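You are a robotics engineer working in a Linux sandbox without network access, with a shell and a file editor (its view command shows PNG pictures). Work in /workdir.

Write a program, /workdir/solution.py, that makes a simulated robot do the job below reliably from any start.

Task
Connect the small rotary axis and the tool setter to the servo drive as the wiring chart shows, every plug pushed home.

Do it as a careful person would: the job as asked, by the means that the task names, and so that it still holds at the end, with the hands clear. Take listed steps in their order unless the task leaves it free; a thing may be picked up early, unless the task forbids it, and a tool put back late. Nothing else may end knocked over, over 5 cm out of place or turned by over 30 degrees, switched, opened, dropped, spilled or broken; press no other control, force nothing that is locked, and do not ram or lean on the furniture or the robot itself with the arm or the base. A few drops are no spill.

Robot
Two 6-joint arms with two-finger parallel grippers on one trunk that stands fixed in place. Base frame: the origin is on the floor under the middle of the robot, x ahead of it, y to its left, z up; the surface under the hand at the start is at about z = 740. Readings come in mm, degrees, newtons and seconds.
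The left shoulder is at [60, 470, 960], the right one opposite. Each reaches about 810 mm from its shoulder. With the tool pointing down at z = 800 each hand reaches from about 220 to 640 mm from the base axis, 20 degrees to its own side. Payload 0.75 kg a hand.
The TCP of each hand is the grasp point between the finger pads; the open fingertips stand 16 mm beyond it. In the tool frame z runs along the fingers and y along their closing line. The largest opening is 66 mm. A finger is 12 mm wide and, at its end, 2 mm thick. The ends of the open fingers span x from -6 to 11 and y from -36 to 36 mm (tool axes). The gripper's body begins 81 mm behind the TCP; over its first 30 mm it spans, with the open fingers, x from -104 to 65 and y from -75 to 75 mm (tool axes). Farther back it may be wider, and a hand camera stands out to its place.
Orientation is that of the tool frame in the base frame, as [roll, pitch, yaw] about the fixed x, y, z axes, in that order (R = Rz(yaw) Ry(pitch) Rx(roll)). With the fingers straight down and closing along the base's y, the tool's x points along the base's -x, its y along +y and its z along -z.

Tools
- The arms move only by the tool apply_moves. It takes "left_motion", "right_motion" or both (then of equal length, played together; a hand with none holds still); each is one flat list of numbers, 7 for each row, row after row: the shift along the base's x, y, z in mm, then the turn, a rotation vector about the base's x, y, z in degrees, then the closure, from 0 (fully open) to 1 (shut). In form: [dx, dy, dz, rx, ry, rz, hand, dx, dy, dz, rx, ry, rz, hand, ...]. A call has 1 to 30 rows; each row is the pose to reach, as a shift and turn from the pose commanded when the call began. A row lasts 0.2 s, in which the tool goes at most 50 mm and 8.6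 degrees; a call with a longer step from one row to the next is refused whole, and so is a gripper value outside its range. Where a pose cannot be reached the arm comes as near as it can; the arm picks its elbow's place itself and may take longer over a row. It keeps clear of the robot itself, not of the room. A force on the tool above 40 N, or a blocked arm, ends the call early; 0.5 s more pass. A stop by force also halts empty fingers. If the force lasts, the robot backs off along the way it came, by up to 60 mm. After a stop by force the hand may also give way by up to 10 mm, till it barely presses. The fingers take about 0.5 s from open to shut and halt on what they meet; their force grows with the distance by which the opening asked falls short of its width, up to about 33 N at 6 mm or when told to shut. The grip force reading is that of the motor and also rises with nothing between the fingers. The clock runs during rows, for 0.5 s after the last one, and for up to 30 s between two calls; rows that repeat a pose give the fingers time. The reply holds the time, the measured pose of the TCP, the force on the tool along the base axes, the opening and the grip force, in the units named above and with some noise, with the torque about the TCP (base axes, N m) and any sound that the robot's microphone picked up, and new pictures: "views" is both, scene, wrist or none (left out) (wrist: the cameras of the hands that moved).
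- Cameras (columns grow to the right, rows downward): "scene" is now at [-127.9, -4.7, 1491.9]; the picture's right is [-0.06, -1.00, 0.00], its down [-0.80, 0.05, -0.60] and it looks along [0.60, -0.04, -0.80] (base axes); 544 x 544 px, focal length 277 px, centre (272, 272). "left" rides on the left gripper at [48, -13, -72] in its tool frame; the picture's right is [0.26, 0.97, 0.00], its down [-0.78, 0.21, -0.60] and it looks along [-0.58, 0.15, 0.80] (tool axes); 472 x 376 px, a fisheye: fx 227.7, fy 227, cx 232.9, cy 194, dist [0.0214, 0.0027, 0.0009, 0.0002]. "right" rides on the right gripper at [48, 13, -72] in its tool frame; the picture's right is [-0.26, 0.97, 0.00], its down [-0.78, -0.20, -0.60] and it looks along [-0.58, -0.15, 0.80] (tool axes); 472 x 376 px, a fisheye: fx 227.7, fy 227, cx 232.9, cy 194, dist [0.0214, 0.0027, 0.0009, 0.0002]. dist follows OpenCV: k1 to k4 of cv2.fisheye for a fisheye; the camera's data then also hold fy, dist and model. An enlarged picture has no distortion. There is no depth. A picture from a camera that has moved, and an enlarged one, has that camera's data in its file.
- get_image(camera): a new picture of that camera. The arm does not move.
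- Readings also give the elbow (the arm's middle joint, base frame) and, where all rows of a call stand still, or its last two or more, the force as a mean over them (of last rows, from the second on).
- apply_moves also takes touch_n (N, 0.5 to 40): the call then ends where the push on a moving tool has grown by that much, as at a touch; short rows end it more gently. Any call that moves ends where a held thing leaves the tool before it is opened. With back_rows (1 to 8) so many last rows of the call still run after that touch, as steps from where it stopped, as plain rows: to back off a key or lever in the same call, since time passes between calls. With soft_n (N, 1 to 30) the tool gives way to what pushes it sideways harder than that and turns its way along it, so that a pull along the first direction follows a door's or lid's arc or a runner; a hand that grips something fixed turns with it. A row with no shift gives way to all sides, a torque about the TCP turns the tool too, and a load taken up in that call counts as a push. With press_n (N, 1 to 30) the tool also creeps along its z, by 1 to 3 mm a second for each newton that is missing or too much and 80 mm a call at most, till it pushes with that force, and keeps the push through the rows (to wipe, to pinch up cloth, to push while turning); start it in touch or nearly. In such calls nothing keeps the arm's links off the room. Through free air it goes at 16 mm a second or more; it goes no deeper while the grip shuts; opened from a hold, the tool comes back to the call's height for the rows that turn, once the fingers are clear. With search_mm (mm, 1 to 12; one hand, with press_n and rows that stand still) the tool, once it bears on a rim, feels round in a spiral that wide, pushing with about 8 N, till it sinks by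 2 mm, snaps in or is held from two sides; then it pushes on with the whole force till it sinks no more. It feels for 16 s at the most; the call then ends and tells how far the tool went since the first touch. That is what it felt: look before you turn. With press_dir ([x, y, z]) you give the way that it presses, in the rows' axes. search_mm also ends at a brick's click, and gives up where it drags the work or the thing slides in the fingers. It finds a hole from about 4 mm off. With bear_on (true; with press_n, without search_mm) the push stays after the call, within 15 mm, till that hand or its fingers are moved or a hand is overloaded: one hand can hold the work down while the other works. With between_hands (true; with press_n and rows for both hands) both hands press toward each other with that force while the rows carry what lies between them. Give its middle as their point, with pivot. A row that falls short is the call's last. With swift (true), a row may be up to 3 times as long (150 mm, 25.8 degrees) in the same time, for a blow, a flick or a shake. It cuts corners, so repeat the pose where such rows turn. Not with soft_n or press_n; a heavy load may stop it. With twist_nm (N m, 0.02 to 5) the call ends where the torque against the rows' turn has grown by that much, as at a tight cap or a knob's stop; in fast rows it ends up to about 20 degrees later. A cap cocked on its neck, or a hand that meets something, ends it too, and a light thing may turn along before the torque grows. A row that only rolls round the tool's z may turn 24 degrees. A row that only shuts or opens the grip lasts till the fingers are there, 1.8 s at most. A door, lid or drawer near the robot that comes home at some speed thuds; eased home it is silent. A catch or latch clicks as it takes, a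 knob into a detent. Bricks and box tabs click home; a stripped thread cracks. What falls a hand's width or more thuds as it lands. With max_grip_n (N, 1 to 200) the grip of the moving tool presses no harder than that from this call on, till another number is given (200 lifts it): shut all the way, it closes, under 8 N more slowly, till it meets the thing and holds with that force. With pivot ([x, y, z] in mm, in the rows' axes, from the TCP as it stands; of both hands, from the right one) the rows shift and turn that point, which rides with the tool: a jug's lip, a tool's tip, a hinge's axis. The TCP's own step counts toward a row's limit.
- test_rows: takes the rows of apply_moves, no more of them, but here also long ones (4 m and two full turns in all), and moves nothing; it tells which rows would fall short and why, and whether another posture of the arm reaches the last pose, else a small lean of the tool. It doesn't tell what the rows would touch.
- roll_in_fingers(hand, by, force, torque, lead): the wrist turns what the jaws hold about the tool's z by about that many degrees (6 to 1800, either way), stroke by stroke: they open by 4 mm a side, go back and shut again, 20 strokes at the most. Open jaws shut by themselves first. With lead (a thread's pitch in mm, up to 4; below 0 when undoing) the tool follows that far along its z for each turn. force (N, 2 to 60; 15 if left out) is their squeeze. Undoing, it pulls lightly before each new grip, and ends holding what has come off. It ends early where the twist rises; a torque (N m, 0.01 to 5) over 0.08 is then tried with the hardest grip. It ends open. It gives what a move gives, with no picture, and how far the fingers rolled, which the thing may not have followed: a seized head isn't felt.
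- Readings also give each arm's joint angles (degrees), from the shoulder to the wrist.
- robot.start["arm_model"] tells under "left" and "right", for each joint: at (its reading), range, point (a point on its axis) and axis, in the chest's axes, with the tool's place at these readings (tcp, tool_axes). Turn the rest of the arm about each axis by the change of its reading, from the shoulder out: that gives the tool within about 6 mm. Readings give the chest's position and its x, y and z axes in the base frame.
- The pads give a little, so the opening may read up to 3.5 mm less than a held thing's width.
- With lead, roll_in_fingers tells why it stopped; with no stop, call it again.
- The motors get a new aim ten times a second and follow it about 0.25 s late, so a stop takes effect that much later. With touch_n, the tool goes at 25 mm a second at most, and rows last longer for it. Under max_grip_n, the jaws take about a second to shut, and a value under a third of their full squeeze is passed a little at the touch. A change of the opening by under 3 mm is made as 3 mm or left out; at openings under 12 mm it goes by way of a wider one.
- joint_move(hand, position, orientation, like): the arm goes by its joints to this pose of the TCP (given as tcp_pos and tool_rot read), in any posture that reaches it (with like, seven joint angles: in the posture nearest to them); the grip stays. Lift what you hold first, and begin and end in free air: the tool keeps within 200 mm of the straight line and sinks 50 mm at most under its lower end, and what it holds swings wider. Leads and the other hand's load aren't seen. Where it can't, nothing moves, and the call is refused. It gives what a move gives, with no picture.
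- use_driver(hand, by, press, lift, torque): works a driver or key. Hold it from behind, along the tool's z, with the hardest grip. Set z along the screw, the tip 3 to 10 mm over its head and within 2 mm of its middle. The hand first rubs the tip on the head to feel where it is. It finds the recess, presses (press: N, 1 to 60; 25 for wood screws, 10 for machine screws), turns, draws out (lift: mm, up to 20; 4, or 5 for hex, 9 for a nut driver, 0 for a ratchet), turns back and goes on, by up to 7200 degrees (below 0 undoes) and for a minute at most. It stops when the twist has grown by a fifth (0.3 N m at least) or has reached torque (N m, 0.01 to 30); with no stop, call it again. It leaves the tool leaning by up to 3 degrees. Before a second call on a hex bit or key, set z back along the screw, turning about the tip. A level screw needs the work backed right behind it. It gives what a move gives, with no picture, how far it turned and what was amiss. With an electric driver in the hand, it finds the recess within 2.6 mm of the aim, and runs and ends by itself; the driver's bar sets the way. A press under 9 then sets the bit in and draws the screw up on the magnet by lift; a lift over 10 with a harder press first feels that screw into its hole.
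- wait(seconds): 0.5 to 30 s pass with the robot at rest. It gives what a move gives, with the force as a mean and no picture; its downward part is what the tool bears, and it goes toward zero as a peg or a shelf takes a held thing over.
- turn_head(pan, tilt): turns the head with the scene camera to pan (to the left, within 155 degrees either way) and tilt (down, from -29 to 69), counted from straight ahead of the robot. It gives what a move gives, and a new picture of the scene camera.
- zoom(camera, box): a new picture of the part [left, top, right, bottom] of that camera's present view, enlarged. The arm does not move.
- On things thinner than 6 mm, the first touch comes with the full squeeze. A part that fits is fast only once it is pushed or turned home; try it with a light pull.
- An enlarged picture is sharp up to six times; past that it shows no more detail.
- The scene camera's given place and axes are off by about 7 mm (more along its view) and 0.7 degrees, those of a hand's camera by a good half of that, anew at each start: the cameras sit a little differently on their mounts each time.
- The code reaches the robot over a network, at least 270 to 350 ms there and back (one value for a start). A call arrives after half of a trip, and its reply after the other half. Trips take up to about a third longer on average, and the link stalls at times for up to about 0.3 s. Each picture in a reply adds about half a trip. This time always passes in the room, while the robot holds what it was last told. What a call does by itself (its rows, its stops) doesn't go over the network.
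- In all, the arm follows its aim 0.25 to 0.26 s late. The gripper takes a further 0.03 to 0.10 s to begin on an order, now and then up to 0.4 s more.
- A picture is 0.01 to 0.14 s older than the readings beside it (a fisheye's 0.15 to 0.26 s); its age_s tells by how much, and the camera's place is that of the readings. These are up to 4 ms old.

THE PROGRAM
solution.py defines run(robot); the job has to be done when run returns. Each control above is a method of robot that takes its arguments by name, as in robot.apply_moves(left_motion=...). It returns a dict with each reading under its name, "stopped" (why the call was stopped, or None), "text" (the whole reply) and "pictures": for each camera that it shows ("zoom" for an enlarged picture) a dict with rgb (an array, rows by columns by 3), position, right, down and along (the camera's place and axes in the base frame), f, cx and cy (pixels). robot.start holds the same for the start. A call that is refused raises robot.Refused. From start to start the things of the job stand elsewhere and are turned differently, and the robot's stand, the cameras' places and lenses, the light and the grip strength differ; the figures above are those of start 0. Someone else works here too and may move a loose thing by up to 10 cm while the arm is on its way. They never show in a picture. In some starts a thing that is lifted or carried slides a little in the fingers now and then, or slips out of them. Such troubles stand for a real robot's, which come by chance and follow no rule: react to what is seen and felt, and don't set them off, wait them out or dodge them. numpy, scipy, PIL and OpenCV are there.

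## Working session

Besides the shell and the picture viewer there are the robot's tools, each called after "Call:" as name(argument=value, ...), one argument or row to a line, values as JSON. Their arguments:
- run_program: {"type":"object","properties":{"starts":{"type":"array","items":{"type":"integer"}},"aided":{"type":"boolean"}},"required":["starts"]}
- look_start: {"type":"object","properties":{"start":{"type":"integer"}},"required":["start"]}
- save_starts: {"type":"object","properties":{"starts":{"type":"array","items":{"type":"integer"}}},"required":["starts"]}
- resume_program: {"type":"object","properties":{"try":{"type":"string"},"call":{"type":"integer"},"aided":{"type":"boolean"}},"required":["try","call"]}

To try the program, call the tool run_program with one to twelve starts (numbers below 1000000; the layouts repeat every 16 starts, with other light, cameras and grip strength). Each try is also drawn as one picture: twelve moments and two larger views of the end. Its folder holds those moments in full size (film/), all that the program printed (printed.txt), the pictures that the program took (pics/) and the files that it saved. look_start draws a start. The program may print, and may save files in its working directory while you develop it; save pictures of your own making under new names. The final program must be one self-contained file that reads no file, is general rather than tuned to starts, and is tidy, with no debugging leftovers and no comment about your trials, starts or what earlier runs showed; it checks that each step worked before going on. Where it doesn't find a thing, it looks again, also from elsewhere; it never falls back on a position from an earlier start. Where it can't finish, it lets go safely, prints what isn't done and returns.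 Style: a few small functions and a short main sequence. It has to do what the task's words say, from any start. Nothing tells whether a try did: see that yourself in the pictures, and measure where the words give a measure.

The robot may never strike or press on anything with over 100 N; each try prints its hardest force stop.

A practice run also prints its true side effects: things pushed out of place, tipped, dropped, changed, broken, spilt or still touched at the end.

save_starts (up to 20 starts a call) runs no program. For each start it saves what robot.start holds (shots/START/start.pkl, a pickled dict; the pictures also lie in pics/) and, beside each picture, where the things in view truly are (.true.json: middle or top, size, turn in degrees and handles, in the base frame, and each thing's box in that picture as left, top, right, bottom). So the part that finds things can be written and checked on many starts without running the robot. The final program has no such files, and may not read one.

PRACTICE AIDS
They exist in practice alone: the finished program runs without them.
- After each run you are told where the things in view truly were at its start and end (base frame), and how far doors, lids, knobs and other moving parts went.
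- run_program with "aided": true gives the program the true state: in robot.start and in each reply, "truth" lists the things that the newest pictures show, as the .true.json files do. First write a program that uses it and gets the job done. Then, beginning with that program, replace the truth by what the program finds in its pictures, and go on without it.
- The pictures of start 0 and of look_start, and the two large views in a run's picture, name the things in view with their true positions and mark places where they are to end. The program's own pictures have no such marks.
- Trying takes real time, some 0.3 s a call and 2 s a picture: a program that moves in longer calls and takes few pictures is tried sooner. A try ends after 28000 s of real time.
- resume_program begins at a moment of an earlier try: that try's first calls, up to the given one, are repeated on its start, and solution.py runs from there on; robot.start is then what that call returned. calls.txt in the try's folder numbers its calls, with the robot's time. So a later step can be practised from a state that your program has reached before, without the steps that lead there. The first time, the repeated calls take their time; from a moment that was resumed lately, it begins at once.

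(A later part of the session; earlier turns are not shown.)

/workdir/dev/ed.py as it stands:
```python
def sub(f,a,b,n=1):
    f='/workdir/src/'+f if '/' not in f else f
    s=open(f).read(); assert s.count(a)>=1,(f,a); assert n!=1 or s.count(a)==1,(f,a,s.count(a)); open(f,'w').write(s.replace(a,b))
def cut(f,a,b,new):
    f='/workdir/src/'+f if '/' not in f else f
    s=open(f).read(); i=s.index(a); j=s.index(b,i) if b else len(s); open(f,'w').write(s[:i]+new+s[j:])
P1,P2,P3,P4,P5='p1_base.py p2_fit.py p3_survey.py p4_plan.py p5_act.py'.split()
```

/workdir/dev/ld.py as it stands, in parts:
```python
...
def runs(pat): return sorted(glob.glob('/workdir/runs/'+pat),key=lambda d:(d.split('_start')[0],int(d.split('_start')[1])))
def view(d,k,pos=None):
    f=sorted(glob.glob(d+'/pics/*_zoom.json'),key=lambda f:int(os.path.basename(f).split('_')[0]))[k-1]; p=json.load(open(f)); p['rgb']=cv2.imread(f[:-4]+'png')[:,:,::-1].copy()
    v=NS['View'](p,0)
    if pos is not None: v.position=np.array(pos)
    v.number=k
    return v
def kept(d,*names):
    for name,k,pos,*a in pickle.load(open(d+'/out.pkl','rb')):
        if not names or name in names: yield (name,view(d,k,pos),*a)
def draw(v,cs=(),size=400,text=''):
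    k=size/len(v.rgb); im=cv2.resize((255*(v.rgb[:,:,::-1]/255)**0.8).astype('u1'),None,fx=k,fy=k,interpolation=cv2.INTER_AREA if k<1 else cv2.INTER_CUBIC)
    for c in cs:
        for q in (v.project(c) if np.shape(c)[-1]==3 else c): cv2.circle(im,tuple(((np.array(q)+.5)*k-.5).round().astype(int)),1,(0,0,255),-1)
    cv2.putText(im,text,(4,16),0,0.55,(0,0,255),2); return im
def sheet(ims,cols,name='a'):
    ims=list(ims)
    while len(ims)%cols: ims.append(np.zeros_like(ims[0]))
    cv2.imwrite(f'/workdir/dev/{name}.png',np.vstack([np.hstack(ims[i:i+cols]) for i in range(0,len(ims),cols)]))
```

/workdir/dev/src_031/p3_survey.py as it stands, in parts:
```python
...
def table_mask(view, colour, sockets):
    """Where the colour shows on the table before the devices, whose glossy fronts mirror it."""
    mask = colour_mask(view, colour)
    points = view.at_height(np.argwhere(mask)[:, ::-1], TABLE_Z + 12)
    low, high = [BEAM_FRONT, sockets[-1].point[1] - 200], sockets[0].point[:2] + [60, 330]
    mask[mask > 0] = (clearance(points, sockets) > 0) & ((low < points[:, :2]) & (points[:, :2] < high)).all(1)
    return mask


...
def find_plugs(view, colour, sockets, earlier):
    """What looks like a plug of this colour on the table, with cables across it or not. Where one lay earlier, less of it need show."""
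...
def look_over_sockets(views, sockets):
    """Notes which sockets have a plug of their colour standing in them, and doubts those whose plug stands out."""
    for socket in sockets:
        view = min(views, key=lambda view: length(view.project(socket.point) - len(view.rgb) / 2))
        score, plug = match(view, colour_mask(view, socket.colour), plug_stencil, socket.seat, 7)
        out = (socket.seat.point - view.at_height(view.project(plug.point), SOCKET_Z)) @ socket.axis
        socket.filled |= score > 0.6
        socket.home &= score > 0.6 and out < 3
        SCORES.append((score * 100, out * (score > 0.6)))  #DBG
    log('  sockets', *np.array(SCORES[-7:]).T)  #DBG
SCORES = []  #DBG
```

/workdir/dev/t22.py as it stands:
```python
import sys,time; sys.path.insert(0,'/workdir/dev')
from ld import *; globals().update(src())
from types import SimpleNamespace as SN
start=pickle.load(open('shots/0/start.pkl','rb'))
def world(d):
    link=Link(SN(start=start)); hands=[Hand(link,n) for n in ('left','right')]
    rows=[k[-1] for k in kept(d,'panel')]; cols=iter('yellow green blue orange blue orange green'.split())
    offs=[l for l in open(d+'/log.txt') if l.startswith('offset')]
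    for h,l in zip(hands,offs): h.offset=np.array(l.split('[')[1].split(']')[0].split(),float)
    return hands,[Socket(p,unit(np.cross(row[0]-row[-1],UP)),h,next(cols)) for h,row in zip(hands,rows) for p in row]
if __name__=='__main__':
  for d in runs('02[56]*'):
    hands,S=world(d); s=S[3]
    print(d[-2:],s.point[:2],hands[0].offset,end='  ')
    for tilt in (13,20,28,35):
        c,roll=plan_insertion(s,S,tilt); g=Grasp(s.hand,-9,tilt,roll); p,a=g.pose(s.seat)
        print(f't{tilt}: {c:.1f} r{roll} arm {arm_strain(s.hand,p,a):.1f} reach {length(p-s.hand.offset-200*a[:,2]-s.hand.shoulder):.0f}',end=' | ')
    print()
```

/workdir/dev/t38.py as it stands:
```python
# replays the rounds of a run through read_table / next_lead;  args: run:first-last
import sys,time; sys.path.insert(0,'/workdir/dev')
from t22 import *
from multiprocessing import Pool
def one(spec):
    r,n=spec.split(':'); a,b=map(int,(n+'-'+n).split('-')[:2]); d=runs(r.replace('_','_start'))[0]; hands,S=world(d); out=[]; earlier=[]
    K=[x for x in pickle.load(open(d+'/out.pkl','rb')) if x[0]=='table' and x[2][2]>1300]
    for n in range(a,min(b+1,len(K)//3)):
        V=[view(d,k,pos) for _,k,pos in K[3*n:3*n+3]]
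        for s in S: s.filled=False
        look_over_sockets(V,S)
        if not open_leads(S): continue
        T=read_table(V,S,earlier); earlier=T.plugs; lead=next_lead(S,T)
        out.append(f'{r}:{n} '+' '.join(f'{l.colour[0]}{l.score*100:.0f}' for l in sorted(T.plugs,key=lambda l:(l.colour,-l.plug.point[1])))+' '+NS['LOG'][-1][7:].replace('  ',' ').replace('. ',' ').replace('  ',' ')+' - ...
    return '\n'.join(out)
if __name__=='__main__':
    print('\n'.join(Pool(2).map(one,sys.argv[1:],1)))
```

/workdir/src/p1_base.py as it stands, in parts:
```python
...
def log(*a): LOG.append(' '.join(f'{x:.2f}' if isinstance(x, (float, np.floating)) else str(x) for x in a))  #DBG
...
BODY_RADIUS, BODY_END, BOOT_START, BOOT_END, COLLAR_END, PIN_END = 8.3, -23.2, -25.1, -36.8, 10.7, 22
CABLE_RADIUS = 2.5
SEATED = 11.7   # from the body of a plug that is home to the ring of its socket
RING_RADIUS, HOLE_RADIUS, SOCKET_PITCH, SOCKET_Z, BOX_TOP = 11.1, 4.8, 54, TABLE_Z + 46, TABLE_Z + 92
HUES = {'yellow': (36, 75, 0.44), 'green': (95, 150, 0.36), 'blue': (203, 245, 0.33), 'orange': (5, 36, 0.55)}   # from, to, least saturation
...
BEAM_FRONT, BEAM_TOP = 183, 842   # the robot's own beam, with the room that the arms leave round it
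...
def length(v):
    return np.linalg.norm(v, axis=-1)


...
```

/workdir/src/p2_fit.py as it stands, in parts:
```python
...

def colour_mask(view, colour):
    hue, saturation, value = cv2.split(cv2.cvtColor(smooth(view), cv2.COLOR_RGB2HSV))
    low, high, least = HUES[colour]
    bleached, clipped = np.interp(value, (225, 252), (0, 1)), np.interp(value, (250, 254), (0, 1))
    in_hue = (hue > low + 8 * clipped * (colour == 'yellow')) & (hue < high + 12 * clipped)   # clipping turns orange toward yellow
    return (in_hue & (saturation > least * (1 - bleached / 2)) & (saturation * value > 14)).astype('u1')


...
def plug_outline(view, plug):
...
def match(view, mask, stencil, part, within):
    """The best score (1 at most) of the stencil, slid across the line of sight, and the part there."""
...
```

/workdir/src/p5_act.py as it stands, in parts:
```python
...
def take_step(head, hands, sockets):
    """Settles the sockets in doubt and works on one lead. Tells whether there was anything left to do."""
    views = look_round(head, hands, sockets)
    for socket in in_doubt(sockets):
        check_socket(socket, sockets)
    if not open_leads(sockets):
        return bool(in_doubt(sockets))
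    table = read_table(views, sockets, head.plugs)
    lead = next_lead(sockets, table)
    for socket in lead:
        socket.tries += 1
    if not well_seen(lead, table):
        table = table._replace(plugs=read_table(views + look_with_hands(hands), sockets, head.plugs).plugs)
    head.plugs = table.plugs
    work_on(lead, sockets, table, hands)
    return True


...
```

View /workdir/dev/a.png

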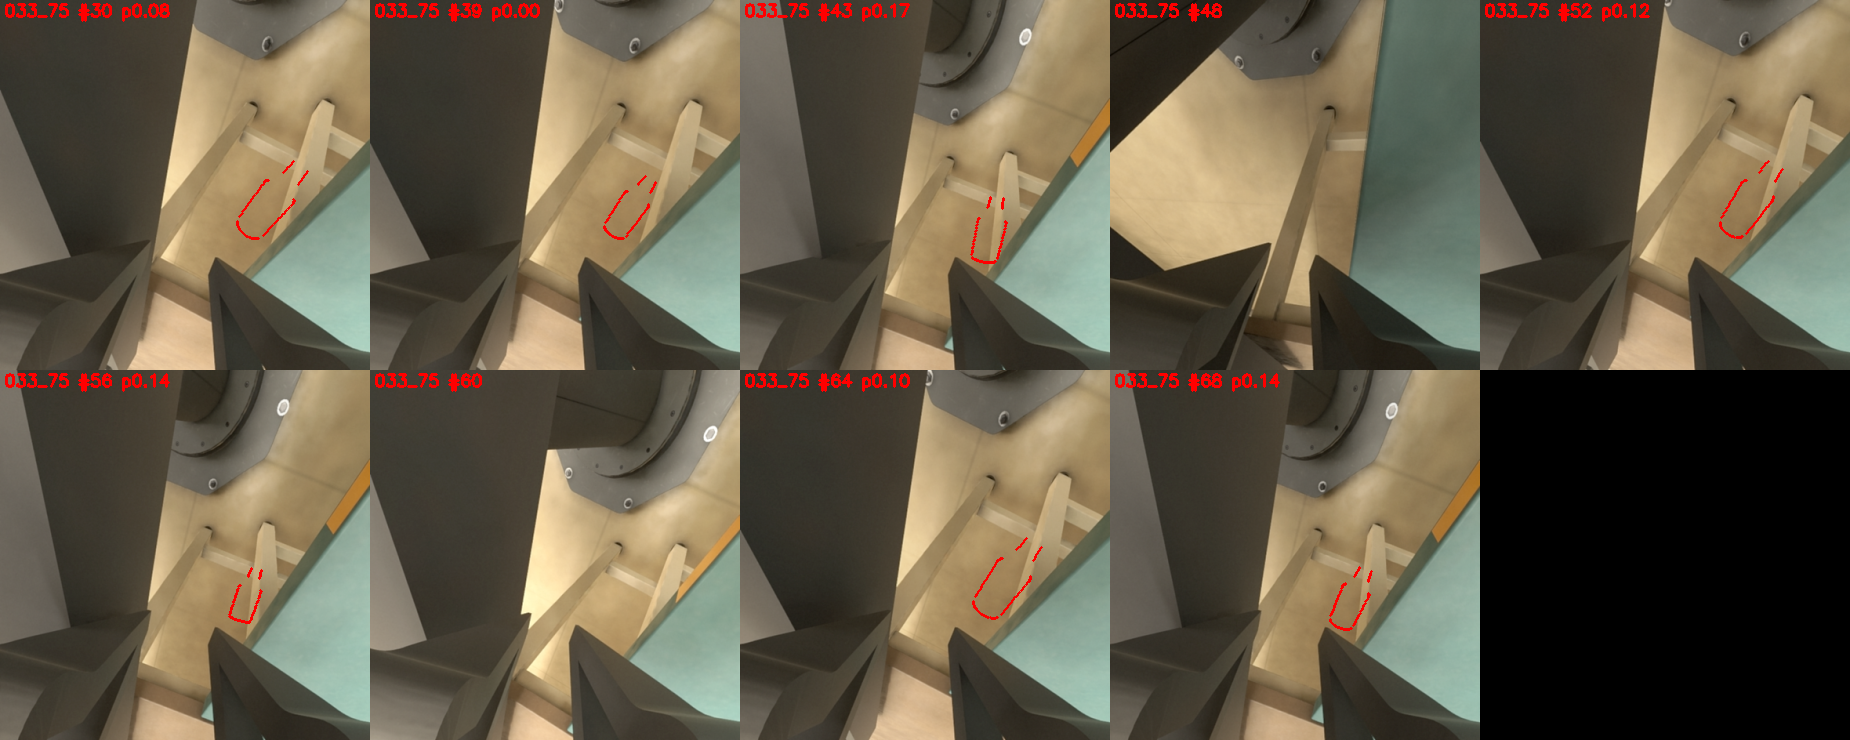

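```bash
cd /workdir; grep "loose yellow\|rank" runs/033_start75/log.txt | head -9 | cut -c1-150; cat > dev/t44.py <<'E'
import sys; sys.path.insert(0,'/workdir/dev')
from t22 import *
r,n=sys.argv[1].split(':'); n=int(n); d=runs(r.replace('_','_start'))[0]; hands,S=world(d)
K=[x for x in pickle.load(open(d+'/out.pkl','rb')) if x[0]=='table' and x[2][2]>1300]
V=[view(d,k,pos) for _,k,pos in K[3*n:3*n+3]]; look_over_sockets(V,S); ims=[]
for v in V:
    F=[l for l in find_plugs(v,sys.argv[2],S,[])]
    print([(l.plug.point.round().tolist(),round(l.score,2)) for l in F if l.score>0.3])
    ims.append(draw(v,[],600))
for v in V:
    m=table_mask(v,sys.argv[2],S); ims.append(cv2.resize(np.dstack([m*255]*3),(600,600)))
sheet(ims,3)
E
python3 dev/t44.py 033_75:1 yellow
```

```text
  loose yellow [542.4 106.2 748.3] -72 0.85
  rank yellow [0. 1. 1. 0. 0.] green [0.  2.  1.  1.  1.7] blue [0.  2.  1.  0.  1.5] orange [1.  2.  1.  0.  1.6]
  rank yellow [1. 1. 1. 0. 0.] green [0.  2.  1.  1.  0.8] blue [0.  2.  1.  0.  0.5] orange [1. 2. 1. 0. 1.]
  loose yellow [ 224.3 -134.2  748.3] -90 0.57
  rank yellow [0. 1. 1. 0. 0.] green [0.  2.  1.  1.  0.8] blue [0.  2.  1.  1.  0.7] orange [1.  2.  1.  0.  0.9]
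  loose yellow [ 224.3 -134.2  748.3] -90 0.57
  loose yellow [ 224.3 -134.2  748.3] -90 0.92
  rank yellow [0. 1. 1. 0. 0.] green [0.  2.  1.  1.  0.9] blue [0.  2.  1.  1.  0.8] orange [0.  2.  1.  0.  0.9]
  loose yellow [ 224.3 -134.2  748.3] -90 0.92
[([224.0, -129.0, 748.0], np.float64(0.44)), ([242.0, -76.0, 748.0], np.float64(0.36)), ([224.0, -287.0, 748.0], np.float64(0.38)), ([224.0, -200.0, 748.0], np.float64(0.37)), ([224.0, -76.0, 748.0], np.float64(0.45))]
[([227.0, 12.0, 748.0], np.float64(0.35)), ([224.0, -76.0, 748.0], np.float64(0.39)), ([234.0, 52.0, 748.0], np.float64(0.32)), ([243.0, -76.0, 748.0], np.float64(0.36)), ([243.0, 111.0, 748.0], np.float64(0.46)), ([236.0, 212.0, 748.0], np.float64(0.39)), ([242.0, 208.0, 748.0], np.float64(0.35)), ([433.0, 165.0, 748.0], np.float64(0.52)), ([427.0, 200.0, 748.0], np.float64(0.48))]
[([236.0, 211.0, 748.0], np.float64(0.39)), ([242.0, 208.0, 748.0], np.float64(0.35)), ([432.0, 165.0, 748.0], np.float64(0.53)), ([427.0, 201.0, 748.0], np.float64(0.48))]
```

View /workdir/dev/a.png

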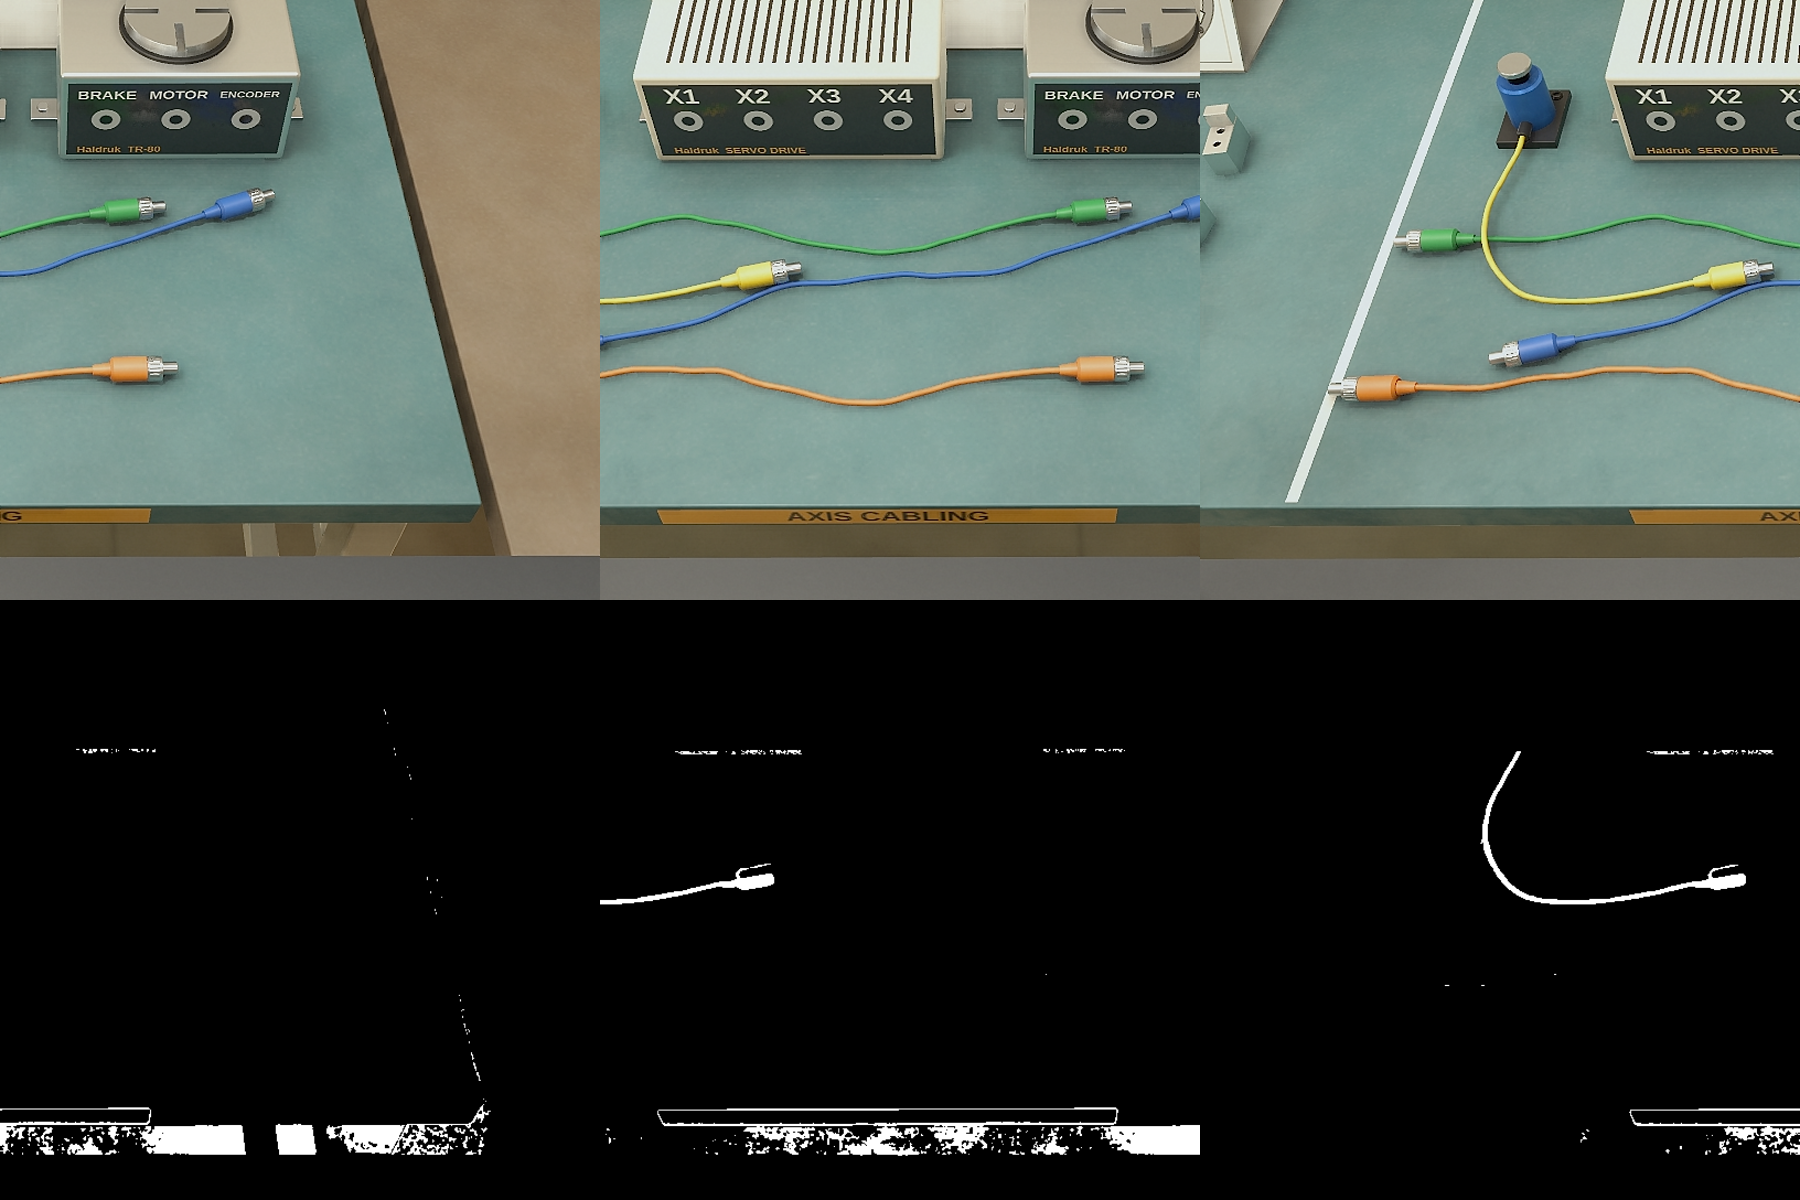

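```bash
cd /workdir; python3 - <<'E'
import sys; sys.path.insert(0,'dev')
from ed import *
sub(P1,"CABLE_RADIUS = 2.5\n","CABLE_RADIUS = 2.5\nTABLE_DEPTH = 305   # from the sockets to the table's near edge\n")
sub(P3,"low, high = [BEAM_FRONT, sockets[-1].point[1] - 200], sockets[0].point[:2] + [60, 330]","low, high = sockets[-1].point[:2] - [TABLE_DEPTH, 200], sockets[0].point[:2] + [60, 330]")
E
cat > dev/t45.py <<'E'
import sys; sys.path.insert(0,'/workdir/dev')
from t22 import *
from multiprocessing import Pool
H0=dict(HUES); FS=(1,0.85,0.7,0.55)
def one(d):
    try: hands,S=world(d); assert len(S)==7 and len(list(kept(d,'panel')))==2
    except Exception: return
    n=int(d.split('start')[1])%16; T=json.load(open(f'/workdir/shots/{n}/pics/000_scene.true.json'))['things']
    T=[(t['name'].split()[0],np.array(t['centre'])) for t in T if t['name'].endswith('plug')]
    K=[x for x in pickle.load(open(d+'/out.pkl','rb')) if x[0]=='table' and x[2][2]>1300][:3]
    V=[view(d,k,pos) for _,k,pos in K]; res=[]
    for f in FS:
        for c in H0: HUES[c]=(*H0[c][:2],H0[c][2]*f)
        F=[l for v in V for c in HUES for l in find_plugs(v,c,S,[])]
        true=[max([l.score for l in F if l.colour==c and length(l.plug.point-p)<25],default=0) for c,p in T]
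        false=[max([l.score for l in F if l.colour==c and min([length(l.plug.point-p) for k,p in T if k==c],default=0)>45],default=0) for c in H0]
        res.append((true,false))
    return d[-11:],[c for c,p in T],res
R=[r for r in Pool(2).map(one,sum([runs(p) for p in sys.argv[1:]],[]),1) if r]; pickle.dump(R,open('dev/t45.pkl','wb'))
print(len(R))
for i,f in enumerate(FS):
    for k,c in enumerate(H0):
        t=np.sort([s for r in R for cc,s in zip(r[1],r[2][i][0]) if cc==c]); fa=np.sort([r[2][i][1][k] for r in R])
        print(f,c,'true low',(t[:5]*100).round(),'median',round(np.median(t),2),'false high',(fa[-4:]*100).round())
E
time python3 dev/t45.py '026*' '027*' '030*' '031*' '033*'
```

```text
48
1 yellow true low [ 0. 79. 79. 80. 81.] median 0.9 false high [0 0 0 0]
1 green true low [ 0.  0.  0. 89. 90.] median 0.93 false high [ 0.  0.  0. 55.]
1 blue true low [ 0.  0. 85. 85. 85.] median 0.92 false high [ 0. 34. 34. 38.]
1 orange true low [ 0.  0. 47. 56. 85.] median 0.91 false high [ 0.  9. 32. 32.]
0.85 yellow true low [ 0. 78. 79. 79. 80.] median 0.89 false high [ 0.  0.  0. 28.]
0.85 green true low [ 0. 87. 87. 89. 89.] median 0.92 false high [ 0. 31. 31. 60.]
0.85 blue true low [ 0.  0. 87. 87. 88.] median 0.92 false high [ 0.  0.  0. 38.]
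0.85 orange true low [62. 72. 86. 90. 90.] median 0.93 false high [38. 42. 44. 58.]
0.7 yellow true low [75. 77. 77. 79. 80.] median 0.88 false high [29. 29. 32. 43.]
0.7 green true low [ 0.  0.  0. 33. 85.] median 0.91 false high [37. 39. 40. 51.]
0.7 blue true low [ 0.  0. 88. 88. 88.] median 0.92 false high [ 0.  0.  0. 39.]
0.7 orange true low [ 0.  0.  0. 90. 91.] median 0.92 false high [66. 66. 66. 67.]
0.55 yellow true low [ 0. 73. 76. 76. 77.] median 0.87 false high [37. 40. 46. 50.]
0.55 green true low [0. 0. 0. 0. 0.] median 0.89 false high [54. 64. 67. 67.]
0.55 blue true low [ 0.  0. 88. 88. 88.] median 0.92 false high [ 0.  0.  6. 39.]
0.55 orange true low [54. 55. 59. 83. 84.] median 0.92 false high [67. 68. 68. 69.]
real	2m52.778s
user	5m36.502s
sys	0m0.312s
```

```bash
cd /workdir; python3 - <<'E'
import pickle,numpy as np
R=pickle.load(open('dev/t45.pkl','rb')); np.set_printoptions(linewidth=200)
for d,cs,res in R:
    t=np.array([r[0] for r in res]); f=np.array([r[1] for r in res])
    for k,c in enumerate(cs):
        if t[:3,k].min()<0.75: print(d,c,k,(t[:,k]*100).round())
    for k,c in enumerate('yellow green blue orange'.split()):
        if f[:3,k].max()>0.5: print('   false',d,c,(f[:,k]*100).round())
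E
```

```text
   false 026_start36 orange [ 0.  0. 57.  0.]
   false 026_start37 orange [ 0.  0. 55. 37.]
026_start38 green 3 [93. 93. 33. 33.]
026_start38 blue 5 [0. 0. 0. 0.]
026_start39 orange 1 [91. 91.  0. 55.]
026_start39 green 3 [ 0. 92.  0.  0.]
026_start41 orange 0 [ 0. 62.  0. 59.]
026_start41 green 2 [0. 0. 0. 0.]
026_start41 blue 4 [0. 0. 0. 0.]
   false 026_start47 orange [ 0.  0. 55. 39.]
027_start39 orange 1 [ 0. 91.  0. 54.]
027_start39 green 3 [ 0. 92.  0.  0.]
   false 027_start47 orange [ 0.  0. 54. 39.]
   false 030_start50 orange [ 0.  0. 60.  0.]
   false 030_start52 orange [  0. -20.  67.  68.]
   false 030_start53 orange [32. 38. 66. 66.]
   false 030_start55 orange [ 0. 44. 64. 64.]
   false 030_start57 orange [ 0.  0. 63. 66.]
030_start59 yellow 6 [ 0.  0. 81. 78.]
   false 030_start59 green [ 0.  0. 51. 45.]
   false 030_start59 orange [ 0. 36. 63. 63.]
   false 031_start49 green [55. 60.  0. 45.]
   false 031_start49 orange [ 0. 58. 66. 56.]
   false 031_start51 orange [ 0.  0. 51.  0.]
   false 031_start52 orange [  0. -21.  58.  68.]
   false 031_start53 orange [32. 38. 66. 66.]
   false 033_start66 orange [ 0.  0. 58. 67.]
   false 033_start69 orange [ 0.  0. 55.  0.]
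033_start75 orange 0 [56. 86. 91. 93.]
033_start75 orange 1 [47. 72. 92. 93.]
   false 033_start79 orange [ 0.  0. 53. 67.]
```

```bash
cd /workdir; cat > dev/t46.py <<'E'
import sys; sys.path.insert(0,'/workdir/dev')
from t22 import *
H0=dict(HUES); ims=[]
for spec in sys.argv[1:]:
    r,c,f=spec.split(':'); f=float(f); d=runs(r.replace('_','_start'))[0]; hands,S=world(d)
    n=int(d.split('start')[1])%16; T=json.load(open(f'/workdir/shots/{n}/pics/000_scene.true.json'))['things']
    T=[np.array(t['centre']) for t in T if t['name']==c+' plug']
    K=[x for x in pickle.load(open(d+'/out.pkl','rb')) if x[0]=='table' and x[2][2]>1300][:3]
    V=[view(d,k,pos) for _,k,pos in K]
    for k in H0: HUES[k]=(*H0[k][:2],H0[k][2]*f)
    F=[(l,v) for v in V for l in find_plugs(v,c,S,[])]
    print(spec,'S0',S[0].point,'S6',S[-1].point,[(l.plug.point.round().tolist(),round(float(l.score),2),round(min(length(l.plug.point-p) for p in T))) for l,v in F if l.score>0.5])
    l,v=max([x for x in F if min(length(x[0].plug.point-p) for p in T)>25] or F,key=lambda x:x[0].score)
    ims.append(draw(v,plug_outline(v,l.plug),370,spec))
sheet(ims,5)
E
python3 dev/t46.py 030_52:orange:0.7 030_53:orange:0.7 031_49:orange:0.7 031_49:green:0.85 030_59:green:0.7 026_39:green:1 026_41:blue:1 026_38:blue:1 030_50:orange:0.7 033_79:orange:0.7
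```

```text
030_52:orange:0.7 S0 [554.9 249.3 786. ] S6 [ 552.6 -158.   786. ] [([351.0, -298.0, 748.0], 0.58, 90), ([606.0, -284.0, 748.0], 0.67, 283), ([328.0, -210.0, 748.0], 0.94, 5), ([385.0, -350.0, 748.0], 0.53, 149), ([335.0, 285.0, 748.0], 0.91, 15)]
030_53:orange:0.7 S0 [502.4 124.3 786. ] S6 [ 501.6 -277.7  786. ] [([287.0, -189.0, 748.0], 0.93, 18), ([554.0, -405.0, 748.0], 0.66, 354), ([287.0, -189.0, 748.0], 0.93, 18), ([298.0, 304.0, 748.0], 0.93, 10)]
031_49:orange:0.7 S0 [456.1 176.2 786. ] S6 [ 460.1 -223.9  786. ] [([242.0, -236.0, 748.0], 0.94, 17), ([507.0, -351.0, 748.0], 0.66, 300), ([237.0, 256.0, 748.0], 0.95, 9), ([243.0, 221.0, 748.0], 0.58, 45)]
031_49:green:0.85 S0 [456.1 176.2 786. ] S6 [ 460.1 -223.9  786. ] [([284.0, -149.0, 748.0], 0.93, 16), ([284.0, -150.0, 748.0], 0.93, 17), ([273.0, 340.0, 748.0], 0.95, 11), ([279.0, 306.0, 748.0], 0.6, 46)]
030_59:green:0.7 S0 [578.  248.4 786. ] S6 [ 579.4 -162.5  786. ] [([520.0, -76.0, 748.0], 0.86, 24), ([522.0, -35.0, 748.0], 0.51, 45), ([520.0, -76.0, 748.0], 0.87, 23), ([487.0, 421.0, 748.0], 0.9, 23), ([494.0, 382.0, 748.0], 0.52, 35)]
026_39:green:1 S0 [511.8  76.9 786. ] S6 [ 514.  -333.2  786. ] [([436.0, -367.0, 748.0], 0.93, 25), ([476.0, 132.0, 748.0], 0.93, 10)]
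026_41:blue:1 S0 [527.7 207.9 786. ] S6 [ 525.5 -205.5  786. ] [([415.0, -238.0, 748.0], 0.94, 16), ([425.0, 255.0, 748.0], 0.92, 29)]
026_38:blue:1 S0 [523.1 183.4 786. ] S6 [ 526.  -224.4  786. ] [([492.0, -286.0, 748.0], 0.87, 26), ([402.0, 188.0, 748.0], 0.9, 17), ([398.0, 151.0, 748.0], 0.55, 39), ([402.0, 187.0, 748.0], 0.9, 17)]
030_50:orange:0.7 S0 [462.  196.1 786. ] S6 [ 458.4 -214.1  786. ] [([340.0, -405.0, 748.0], 0.6, 288), ([380.0, -124.0, 748.0], 0.92, 6), ([377.0, -394.0, 748.0], 0.6, 275), ([380.0, -124.0, 748.0], 0.92, 6), ([278.0, 369.0, 748.0], 0.93, 14)]
033_79:orange:0.7 S0 [549.7 236.3 786. ] S6 [ 541.9 -167.6  786. ] [([322.0, -289.0, 748.0], 0.53, 112), ([323.0, -184.0, 748.0], 0.93, 14), ([343.0, 312.0, 748.0], 0.93, 6), ([344.0, 276.0, 748.0], 0.61, 31)]
```

View /workdir/dev/a.png

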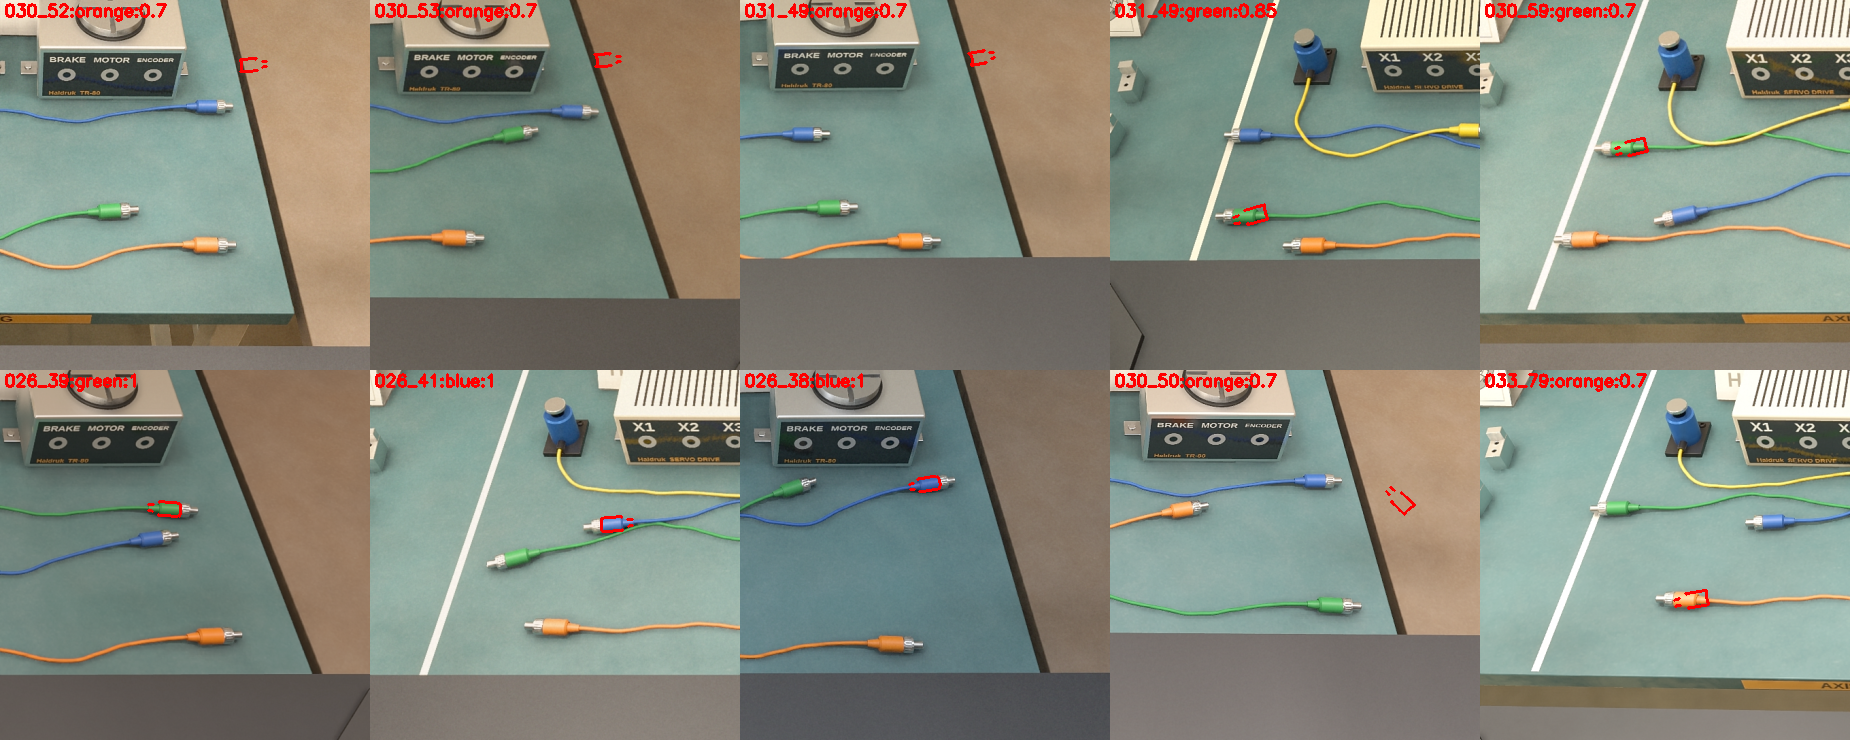

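```bash
cd /workdir; python3 - <<'E'
import sys; sys.path.insert(0,'dev')
from ed import *
sub(P1,"TABLE_DEPTH = 305   # from the sockets to the table's near edge\n","TABLE_MARGINS = 305, 110   # from the last socket to the table's near edge and to its right edge\n")
sub(P3,"sockets[-1].point[:2] - [TABLE_DEPTH, 200]","sockets[-1].point[:2] - TABLE_MARGINS")
sub(P2,"""def colour_mask(view, colour):
""","""def colour_mask(view, colour, on_mat=False):
    \"\"\"Where a lead's colour shows. Against the green mat, the warm colours may be paler.\"\"\"
""")
sub(P2,"""    bleached, clipped = np.interp(value, (225, 252), (0, 1)), np.interp(value, (250, 254), (0, 1))
""","""    least *= np.minimum(np.interp(value, (225, 252), (1, 0.5)), 0.72 if on_mat and high < 90 else 1)
    clipped = np.interp(value, (250, 254), (0, 1))
""")
sub(P2,"(saturation > least * (1 - bleached / 2))","(saturation > least)")
sub(P3,"    mask = colour_mask(view, colour)\n    points","    mask = colour_mask(view, colour, on_mat=True)\n    points")
sub(P3,"match(view, colour_mask(view, socket.colour), plug_stencil","match(view, colour_mask(view, socket.colour, on_mat=True), plug_stencil")
sub(P5,"    head.plugs = table.plugs\n","    head.plugs = [loose for loose in table.plugs if loose.score > 0.7]\n")
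E
sed -i 's/earlier=T.plugs/earlier=[l for l in T.plugs if l.score>0.7]/' dev/t38.py; sed -i 's/FS=(1,0.85,0.7,0.55)/FS=(1,)/; s/<25\]/<33]/; s/>45\]/>52]/' dev/t45.py; python3 dev/t45.py '026*' '027*' '030*' '031*' '033*'; python3 dev/t38.py 033_75:0-3 030_59:0-2 030_55:0-2 030_57:2-4 030_53:0-3 | cut -c1-170
cat > dev/t47.py <<'E'
import sys; sys.path.insert(0,'/workdir/dev')
from t22 import *
A=[];B=[]
for d in sum([runs(p) for p in sys.argv[1:]],[]):
    if len(list(kept(d,'panel')))!=2: continue
    hands,S=world(d); K=[x for x in pickle.load(open(d+'/out.pkl','rb')) if x[0]=='table' and x[2][2]>1300]
    for KK,out in ((K[:3],A),(K[-3:],B)):
        look_over_sockets([view(d,k,pos) for _,k,pos in KK],S); out.append(np.array(SCORES[-7:]))
    old=[l for l in open(d+'/log.txt') if l.startswith('  sockets')][-1]
    if B[-1][:,0].min()<78 or B[-1][:,1].max()>1.9: print(d[-11:],*B[-1].T,old.strip())
print('empty max',np.max(A,0)[:,0])
E
python3 dev/t47.py '030*' '031*' '033*'
```

```text
48
1 yellow true low [77. 78. 78. 79. 80.] median 0.88 false high [ 0.  0.  0. 31.]
1 green true low [89. 90. 90. 90. 90.] median 0.93 false high [0 0 0 0]
1 blue true low [85. 85. 85. 87. 89.] median 0.92 false high [0 0 0 0]
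1 orange true low [90. 90. 90. 90. 91.] median 0.93 false high [0. 0. 0. 0.]
033_75:0 b92 b91 g92 g92 o91 o92 y82 yellow [0 1 1 1 0.] green [0 2 1 1 1.9] blue [0 2 1 0 1.6] orange [0 2 1 0 1.6] -> yellow  WAY 
033_75:1 b101 b102 g102 g101 o102 o102 y90 yellow [0 1 1 1 0.] green [0 2 1 1 1.5] blue [0 2 1 0 1.] orange [0 2 1 0 1.] -> yellow  WAY 
033_75:2 b103 b104 g102 g89 o102 o102 y97 yellow [0 1 1 1 0.] green [0 2 1 1 1.4] blue [0 2 1 1 1.2] orange [0 2 1 0 0.9] -> yellow  WAY 
033_75:3 b102 b103 g101 g100 o102 o102 y97 yellow [0 1 1 1 0.] green [0 2 1 1 1.4] blue [0 2 1 1 1.2] orange [0 2 1 0 0.9] -> yellow  WAY 
030_59:0 b91 b91 g91 g93 o91 o92 y81 yellow [0 1 1 0 0.] green [0 2 1 1 1.9] blue [0 2 1 0 1.6] orange [0 2 1 0 1.6] -> yellow  WAY 
030_59:1 b100 b101 g101 g102 o101 o102 y89 yellow [0 1 1 0 0.] green [0 2 1 1 1.5] blue [0 2 1 0 1.] orange [0 2 1 0 1.] -> yellow  WAY 
030_59:2 b101 b101 g104 g104 o101 o102 green [0 2 1 0 1.] blue [0 2 1 0 0.7] orange [0 2 1 0 1.] -> blue  WAY ['green']
030_55:0 b92 b92 g93 g94 o94 o92 y85 yellow [0 1 1 0 0.3] green [0 2 1 0 1.3] blue [0 2 1 0 2.7] orange [0 2 1 0 0.7] -> yellow  WAY 
030_55:1 b102 b102 g103 g104 y96 yellow [0 1 1 0 0.3] green [0 2 1 1 1.2] blue [0 2 1 0 0.7] -> yellow  WAY 
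030_55:2 g103 g104 y91 yellow [0 1 1 0 0.3] green [0 2 1 1 0.7] -> yellow  WAY 
030_57:2 b90 b93 g94 g93 o92 o93 y92 yellow [0 1 1 0 0.] green [0 2 1 1 1.2] blue [0 2 1 2 1.2] orange [0 2 1 0 1.2] -> yellow  WAY 
030_57:3 b73 b103 g104 g103 o102 o103 green [0 2 1 0 0.5] blue [0 2 1 0 0.5] orange [0 2 1 0 0.9] -> green  WAY []
030_57:4 b71 b104 o102 o103 blue [0 2 1 0 0.] orange [0 2 1 0 0.1] -> blue  WAY []
030_53:0 b93 b93 g92 g91 o93 o93 y87 yellow [0 1 1 0 0.9] green [0 2 1 0 1.1] blue [0 2 1 0 0.8] orange [0 2 1 0 0.6] -> yellow  WAY 
030_53:1 b94 b103 g102 g101 o103 o103 green [0 2 1 0 0.4] blue [0 2 0 0 0.1] orange [0 2 1 0 0.2] -> blue  WAY []
030_53:2 b90 b92 g103 g102 o103 o103 green [0 2 1 1 0.6] blue [0 2 0 0 0.1] orange [0 2 1 0 0.2] -> blue  WAY []
030_53:3 b91 b102 g103 g102 green [0 2 1 1 0.5] blue [0 2 0 0 0.] -> blue  WAY []
030_start53 [ 77.7  79.3 -15.7  79.5 -18.2  81.4  86. ] [-1.8  0.  -0.   0.9 -0.  -1.8  0.9] sockets [ 82.8  79.3 -15.7  82.8 -18.2  84.4  86. ] [-0.9  0.  -0.   0.9 -0.  -0.9  0.9]
030_start55 [-13.1  90.6  88.7  80.9  89.7  84.7  88.8] [-0.   1.8  0.  -0.9 -0.9 -1.8 -0.9] sockets [-15.5  90.6  88.7  84.1  89.7  86.8  88.8] [-0.   1.8  0.  -0.9 -0.9 -1.8 -0.9]
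030_start57 [ 82.6  88.2 -17.8  83.4 -16.   85.2  88.5] [-1.8 -0.  -0.  -1.8 -0.  -0.9  0.9] sockets [ 85.7  88.2 -17.8  85.2 -16.   88.3  88.5] [-0.9 -0.  -0.  -1.8 -0.  -0.   0.9]
030_start58 [ 84.5 -18.5  87.4  84.6  86.6  85.1 -17.7] [-0.9 -0.  -0.9 -1.8 -0.9 -0.9 -0. ] sockets [ 86.  -18.5  87.4  83.4  86.6  86.8 -17.7] [-0.9 -0.  -0.9 -1.8 -0.9 -0.9 -0. ]
030_start59 [75.1 87.1 86.2 76.6 85.4 75.7 84.3] [-0.9  0.   0.9 -0.9  0.   0.  -0. ] sockets [75.5 87.1 86.2 82.4 85.4 81.1 84.3] [-0.9  0.   0.9 -0.   0.   0.9 -0. ]
031_start51 [77.9 82.7 85.5 77.8 85.6 80.4 83.4] [-1.8 -0.9 -0.9 -0.9 -0.9 -1.8 -0.9] sockets [81.  82.7 85.5 83.2 85.6 84.2 83.4] [-1.8 -0.9 -0.9 -0.9 -0.9 -1.8 -0.9]
031_start53 [77.8 88.7 88.  79.8 90.  82.1 87.8] [-1.8 -0.9 -0.9 -0.9  0.9  0.  -1.8] sockets [81.1 88.7 88.  82.1 90.  84.5 87.8] [-0.9 -0.9 -0.9 -0.9  0.9  0.  -1.8]
033_start64 [80.  86.7 84.9 69.8 88.5 84.4 88.1] [-1.8  0.  -0.  -0.   0.  -1.8 -0. ] sockets [82.7 86.7 84.9 74.4 88.5 87.1 88.1] [-1.8  0.  -0.   0.9  0.  -0.9 -0. ]
033_start69 [77.3 87.1 86.3 81.  87.  83.9 86.9] [-0.9 -0.9 -0.  -0.9 -0.9 -1.8  0.9] sockets [80.9 87.1 86.3 82.2 87.  84.9 86.9] [-0.  -0.9 -0.   0.  -0.9 -0.9  0.9]
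033_start75 [-0.1 88.9 88.4 84.  89.2 85.8 87.7] [-0.  -1.8 -0.9 -0.  -0.   0.9  0. ] sockets [-4.4 88.9 88.4 84.1 89.2 85.8 87.7] [-0.  -1.8 -0.9 -0.  -0.   0.9  0. ]
empty max [  2.8 -15.5  -3.4 -11.  -14.9 -16.1 -17.3]
```

```bash
cd /workdir; for s in 64 73 77 68; do grep -B9 "SETBACK the \(socket\|blue plug\|green plug\)" runs/033_start$s/log.txt | grep "fit_\|SETB\|PLUG" | cut -c1-140; echo; done; grep "likeness\|SETBACK" runs/033_start74/log.txt; grep -h likeness runs/03[013]*/log.txt | sed 's/\] \[.*//; s/.*\[//' | awk '{m=100; for(i=1;i<=NF;i++) if($i<m) m=$i; printf "%d ", m}'
```

```text
  fit_ring #33 [510.6  85.7 784.6] [-5.8 -0.5] score 0.53 share 0.51
  fit_plug #34 yellow [451.6  91.7 785.8] -0.14 -0.19 score 0.85 share 0.92 
  fit_ring #34 [512.6  87.1 783.4] [-5.  -2.8] score 0.55 share 0.50
  fit_plug #35 yellow [460.2  90.3 785.4] -0.08 -0.05 score 0.85 share 0.90 
  fit_ring #35 [512.5  88.3 783.4] [-7.5 -4.1] score 0.52 share 0.54
SETBACK the socket for the yellow plug was not seen

  fit_plug #49 blue [343.6 135.7 753.7] 118.05 -1.36 score 0.95 share 0.89 
  fit_plug #50 blue [344.7 136.1 753.9] 118.05 -1.09 score 0.94 share 0.91 
  fit_plug #51 blue [347.6 131.1 756. ] 125.89 -3.37 score 0.40 share 0.16 NONE
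SETBACK the blue plug is not where it was

  fit_ring #135 [469.1 144.5 785.4] [0.6 1.7] score 0.58 share 0.32
  fit_plug #136 green [408.  142.5 786.3] -0.06 0.02 score 0.90 share 0.73 
  fit_ring #136 [468.2 144.5 785.9] [-0.   3.1] score 0.63 share 0.44
  fit_plug #137 green [415.9 142.  785.6] -0.10 0.00 score 0.90 share 0.71 
  fit_ring #137 [467.9 144.6 786. ] [0.8 2.3] score 0.64 share 0.52
SETBACK the socket for the green plug was not seen

PLUG green [ 402.4 -116.2  748.3] right along -9 tilt 25 roll 0
  fit_plug #121 green [ 412.  -122.2  737.3] -70.91 -28.54 score 0.68 share 0.46 
  fit_plug #122 green [ 411.6 -118.4  745.4] -73.23 -28.39 score 0.34 share 0.07 NONE
SETBACK the green plug is not where it was

likeness [93.2 92.1 89.3  6.5 92.1 94.2 95.2] [69.  76.9 77.6  9.5 16.6 14.8 15.7]
SETBACK the labels of the sockets were not found on the chart
likeness [87.5 92.5 89.7 87.3 95.1 94.1 95.3] [68.7 77.6 78.8 58.8 15.7 18.2 19.7]
6 12 85 83 85 88 89 82 84 78 86 82 83 87 85 88 87 88 78 81 85 81 89 80 88 83 80 88 86 88 89 84 6 87 82 74 77 
```

```bash
cd /workdir; python3 - <<'E'
import sys; sys.path.insert(0,'dev')
from ed import *
sub(P3,"match(view, colour_mask(view, socket.colour, on_mat=True), plug_stencil","match(view, colour_mask(view, socket.colour), plug_stencil")
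E
python3 dev/multi.py 380 033_64:33,35 033_77:135,137 033_73:50,51 033_68:121,122 033_74:8,9; cat dev/multi.py | head -20
```

```text
import sys; sys.path.insert(0,'/workdir/dev')
from ld import *; globals().update(src())
size=int(sys.argv[1]); ims=[]
for spec in sys.argv[2:]:
    r,ns=spec.split(':'); d=runs(r.replace('_','_start'))[0]; K=pickle.load(open(d+'/out.pkl','rb'))
    for n in map(int,ns.split(',')):
        cs=[]; txt=f'{r} #{n}'; v=None
        for name,k,pos,*a in K:
            if k!=n: continue
            v=view(d,k,pos)
            if name=='plug': cs+=plug_outline(v,Part(*a[3])); txt+=f' p{a[4]:.2f}'
            if name=='ring': cs+=ring_outline(v,Part(*a[2])); txt+=f' r{a[3]:.2f}'
        ims.append(draw(v or view(d,n),cs,size,txt))
sheet(ims,min(len(ims),1900//size))
```

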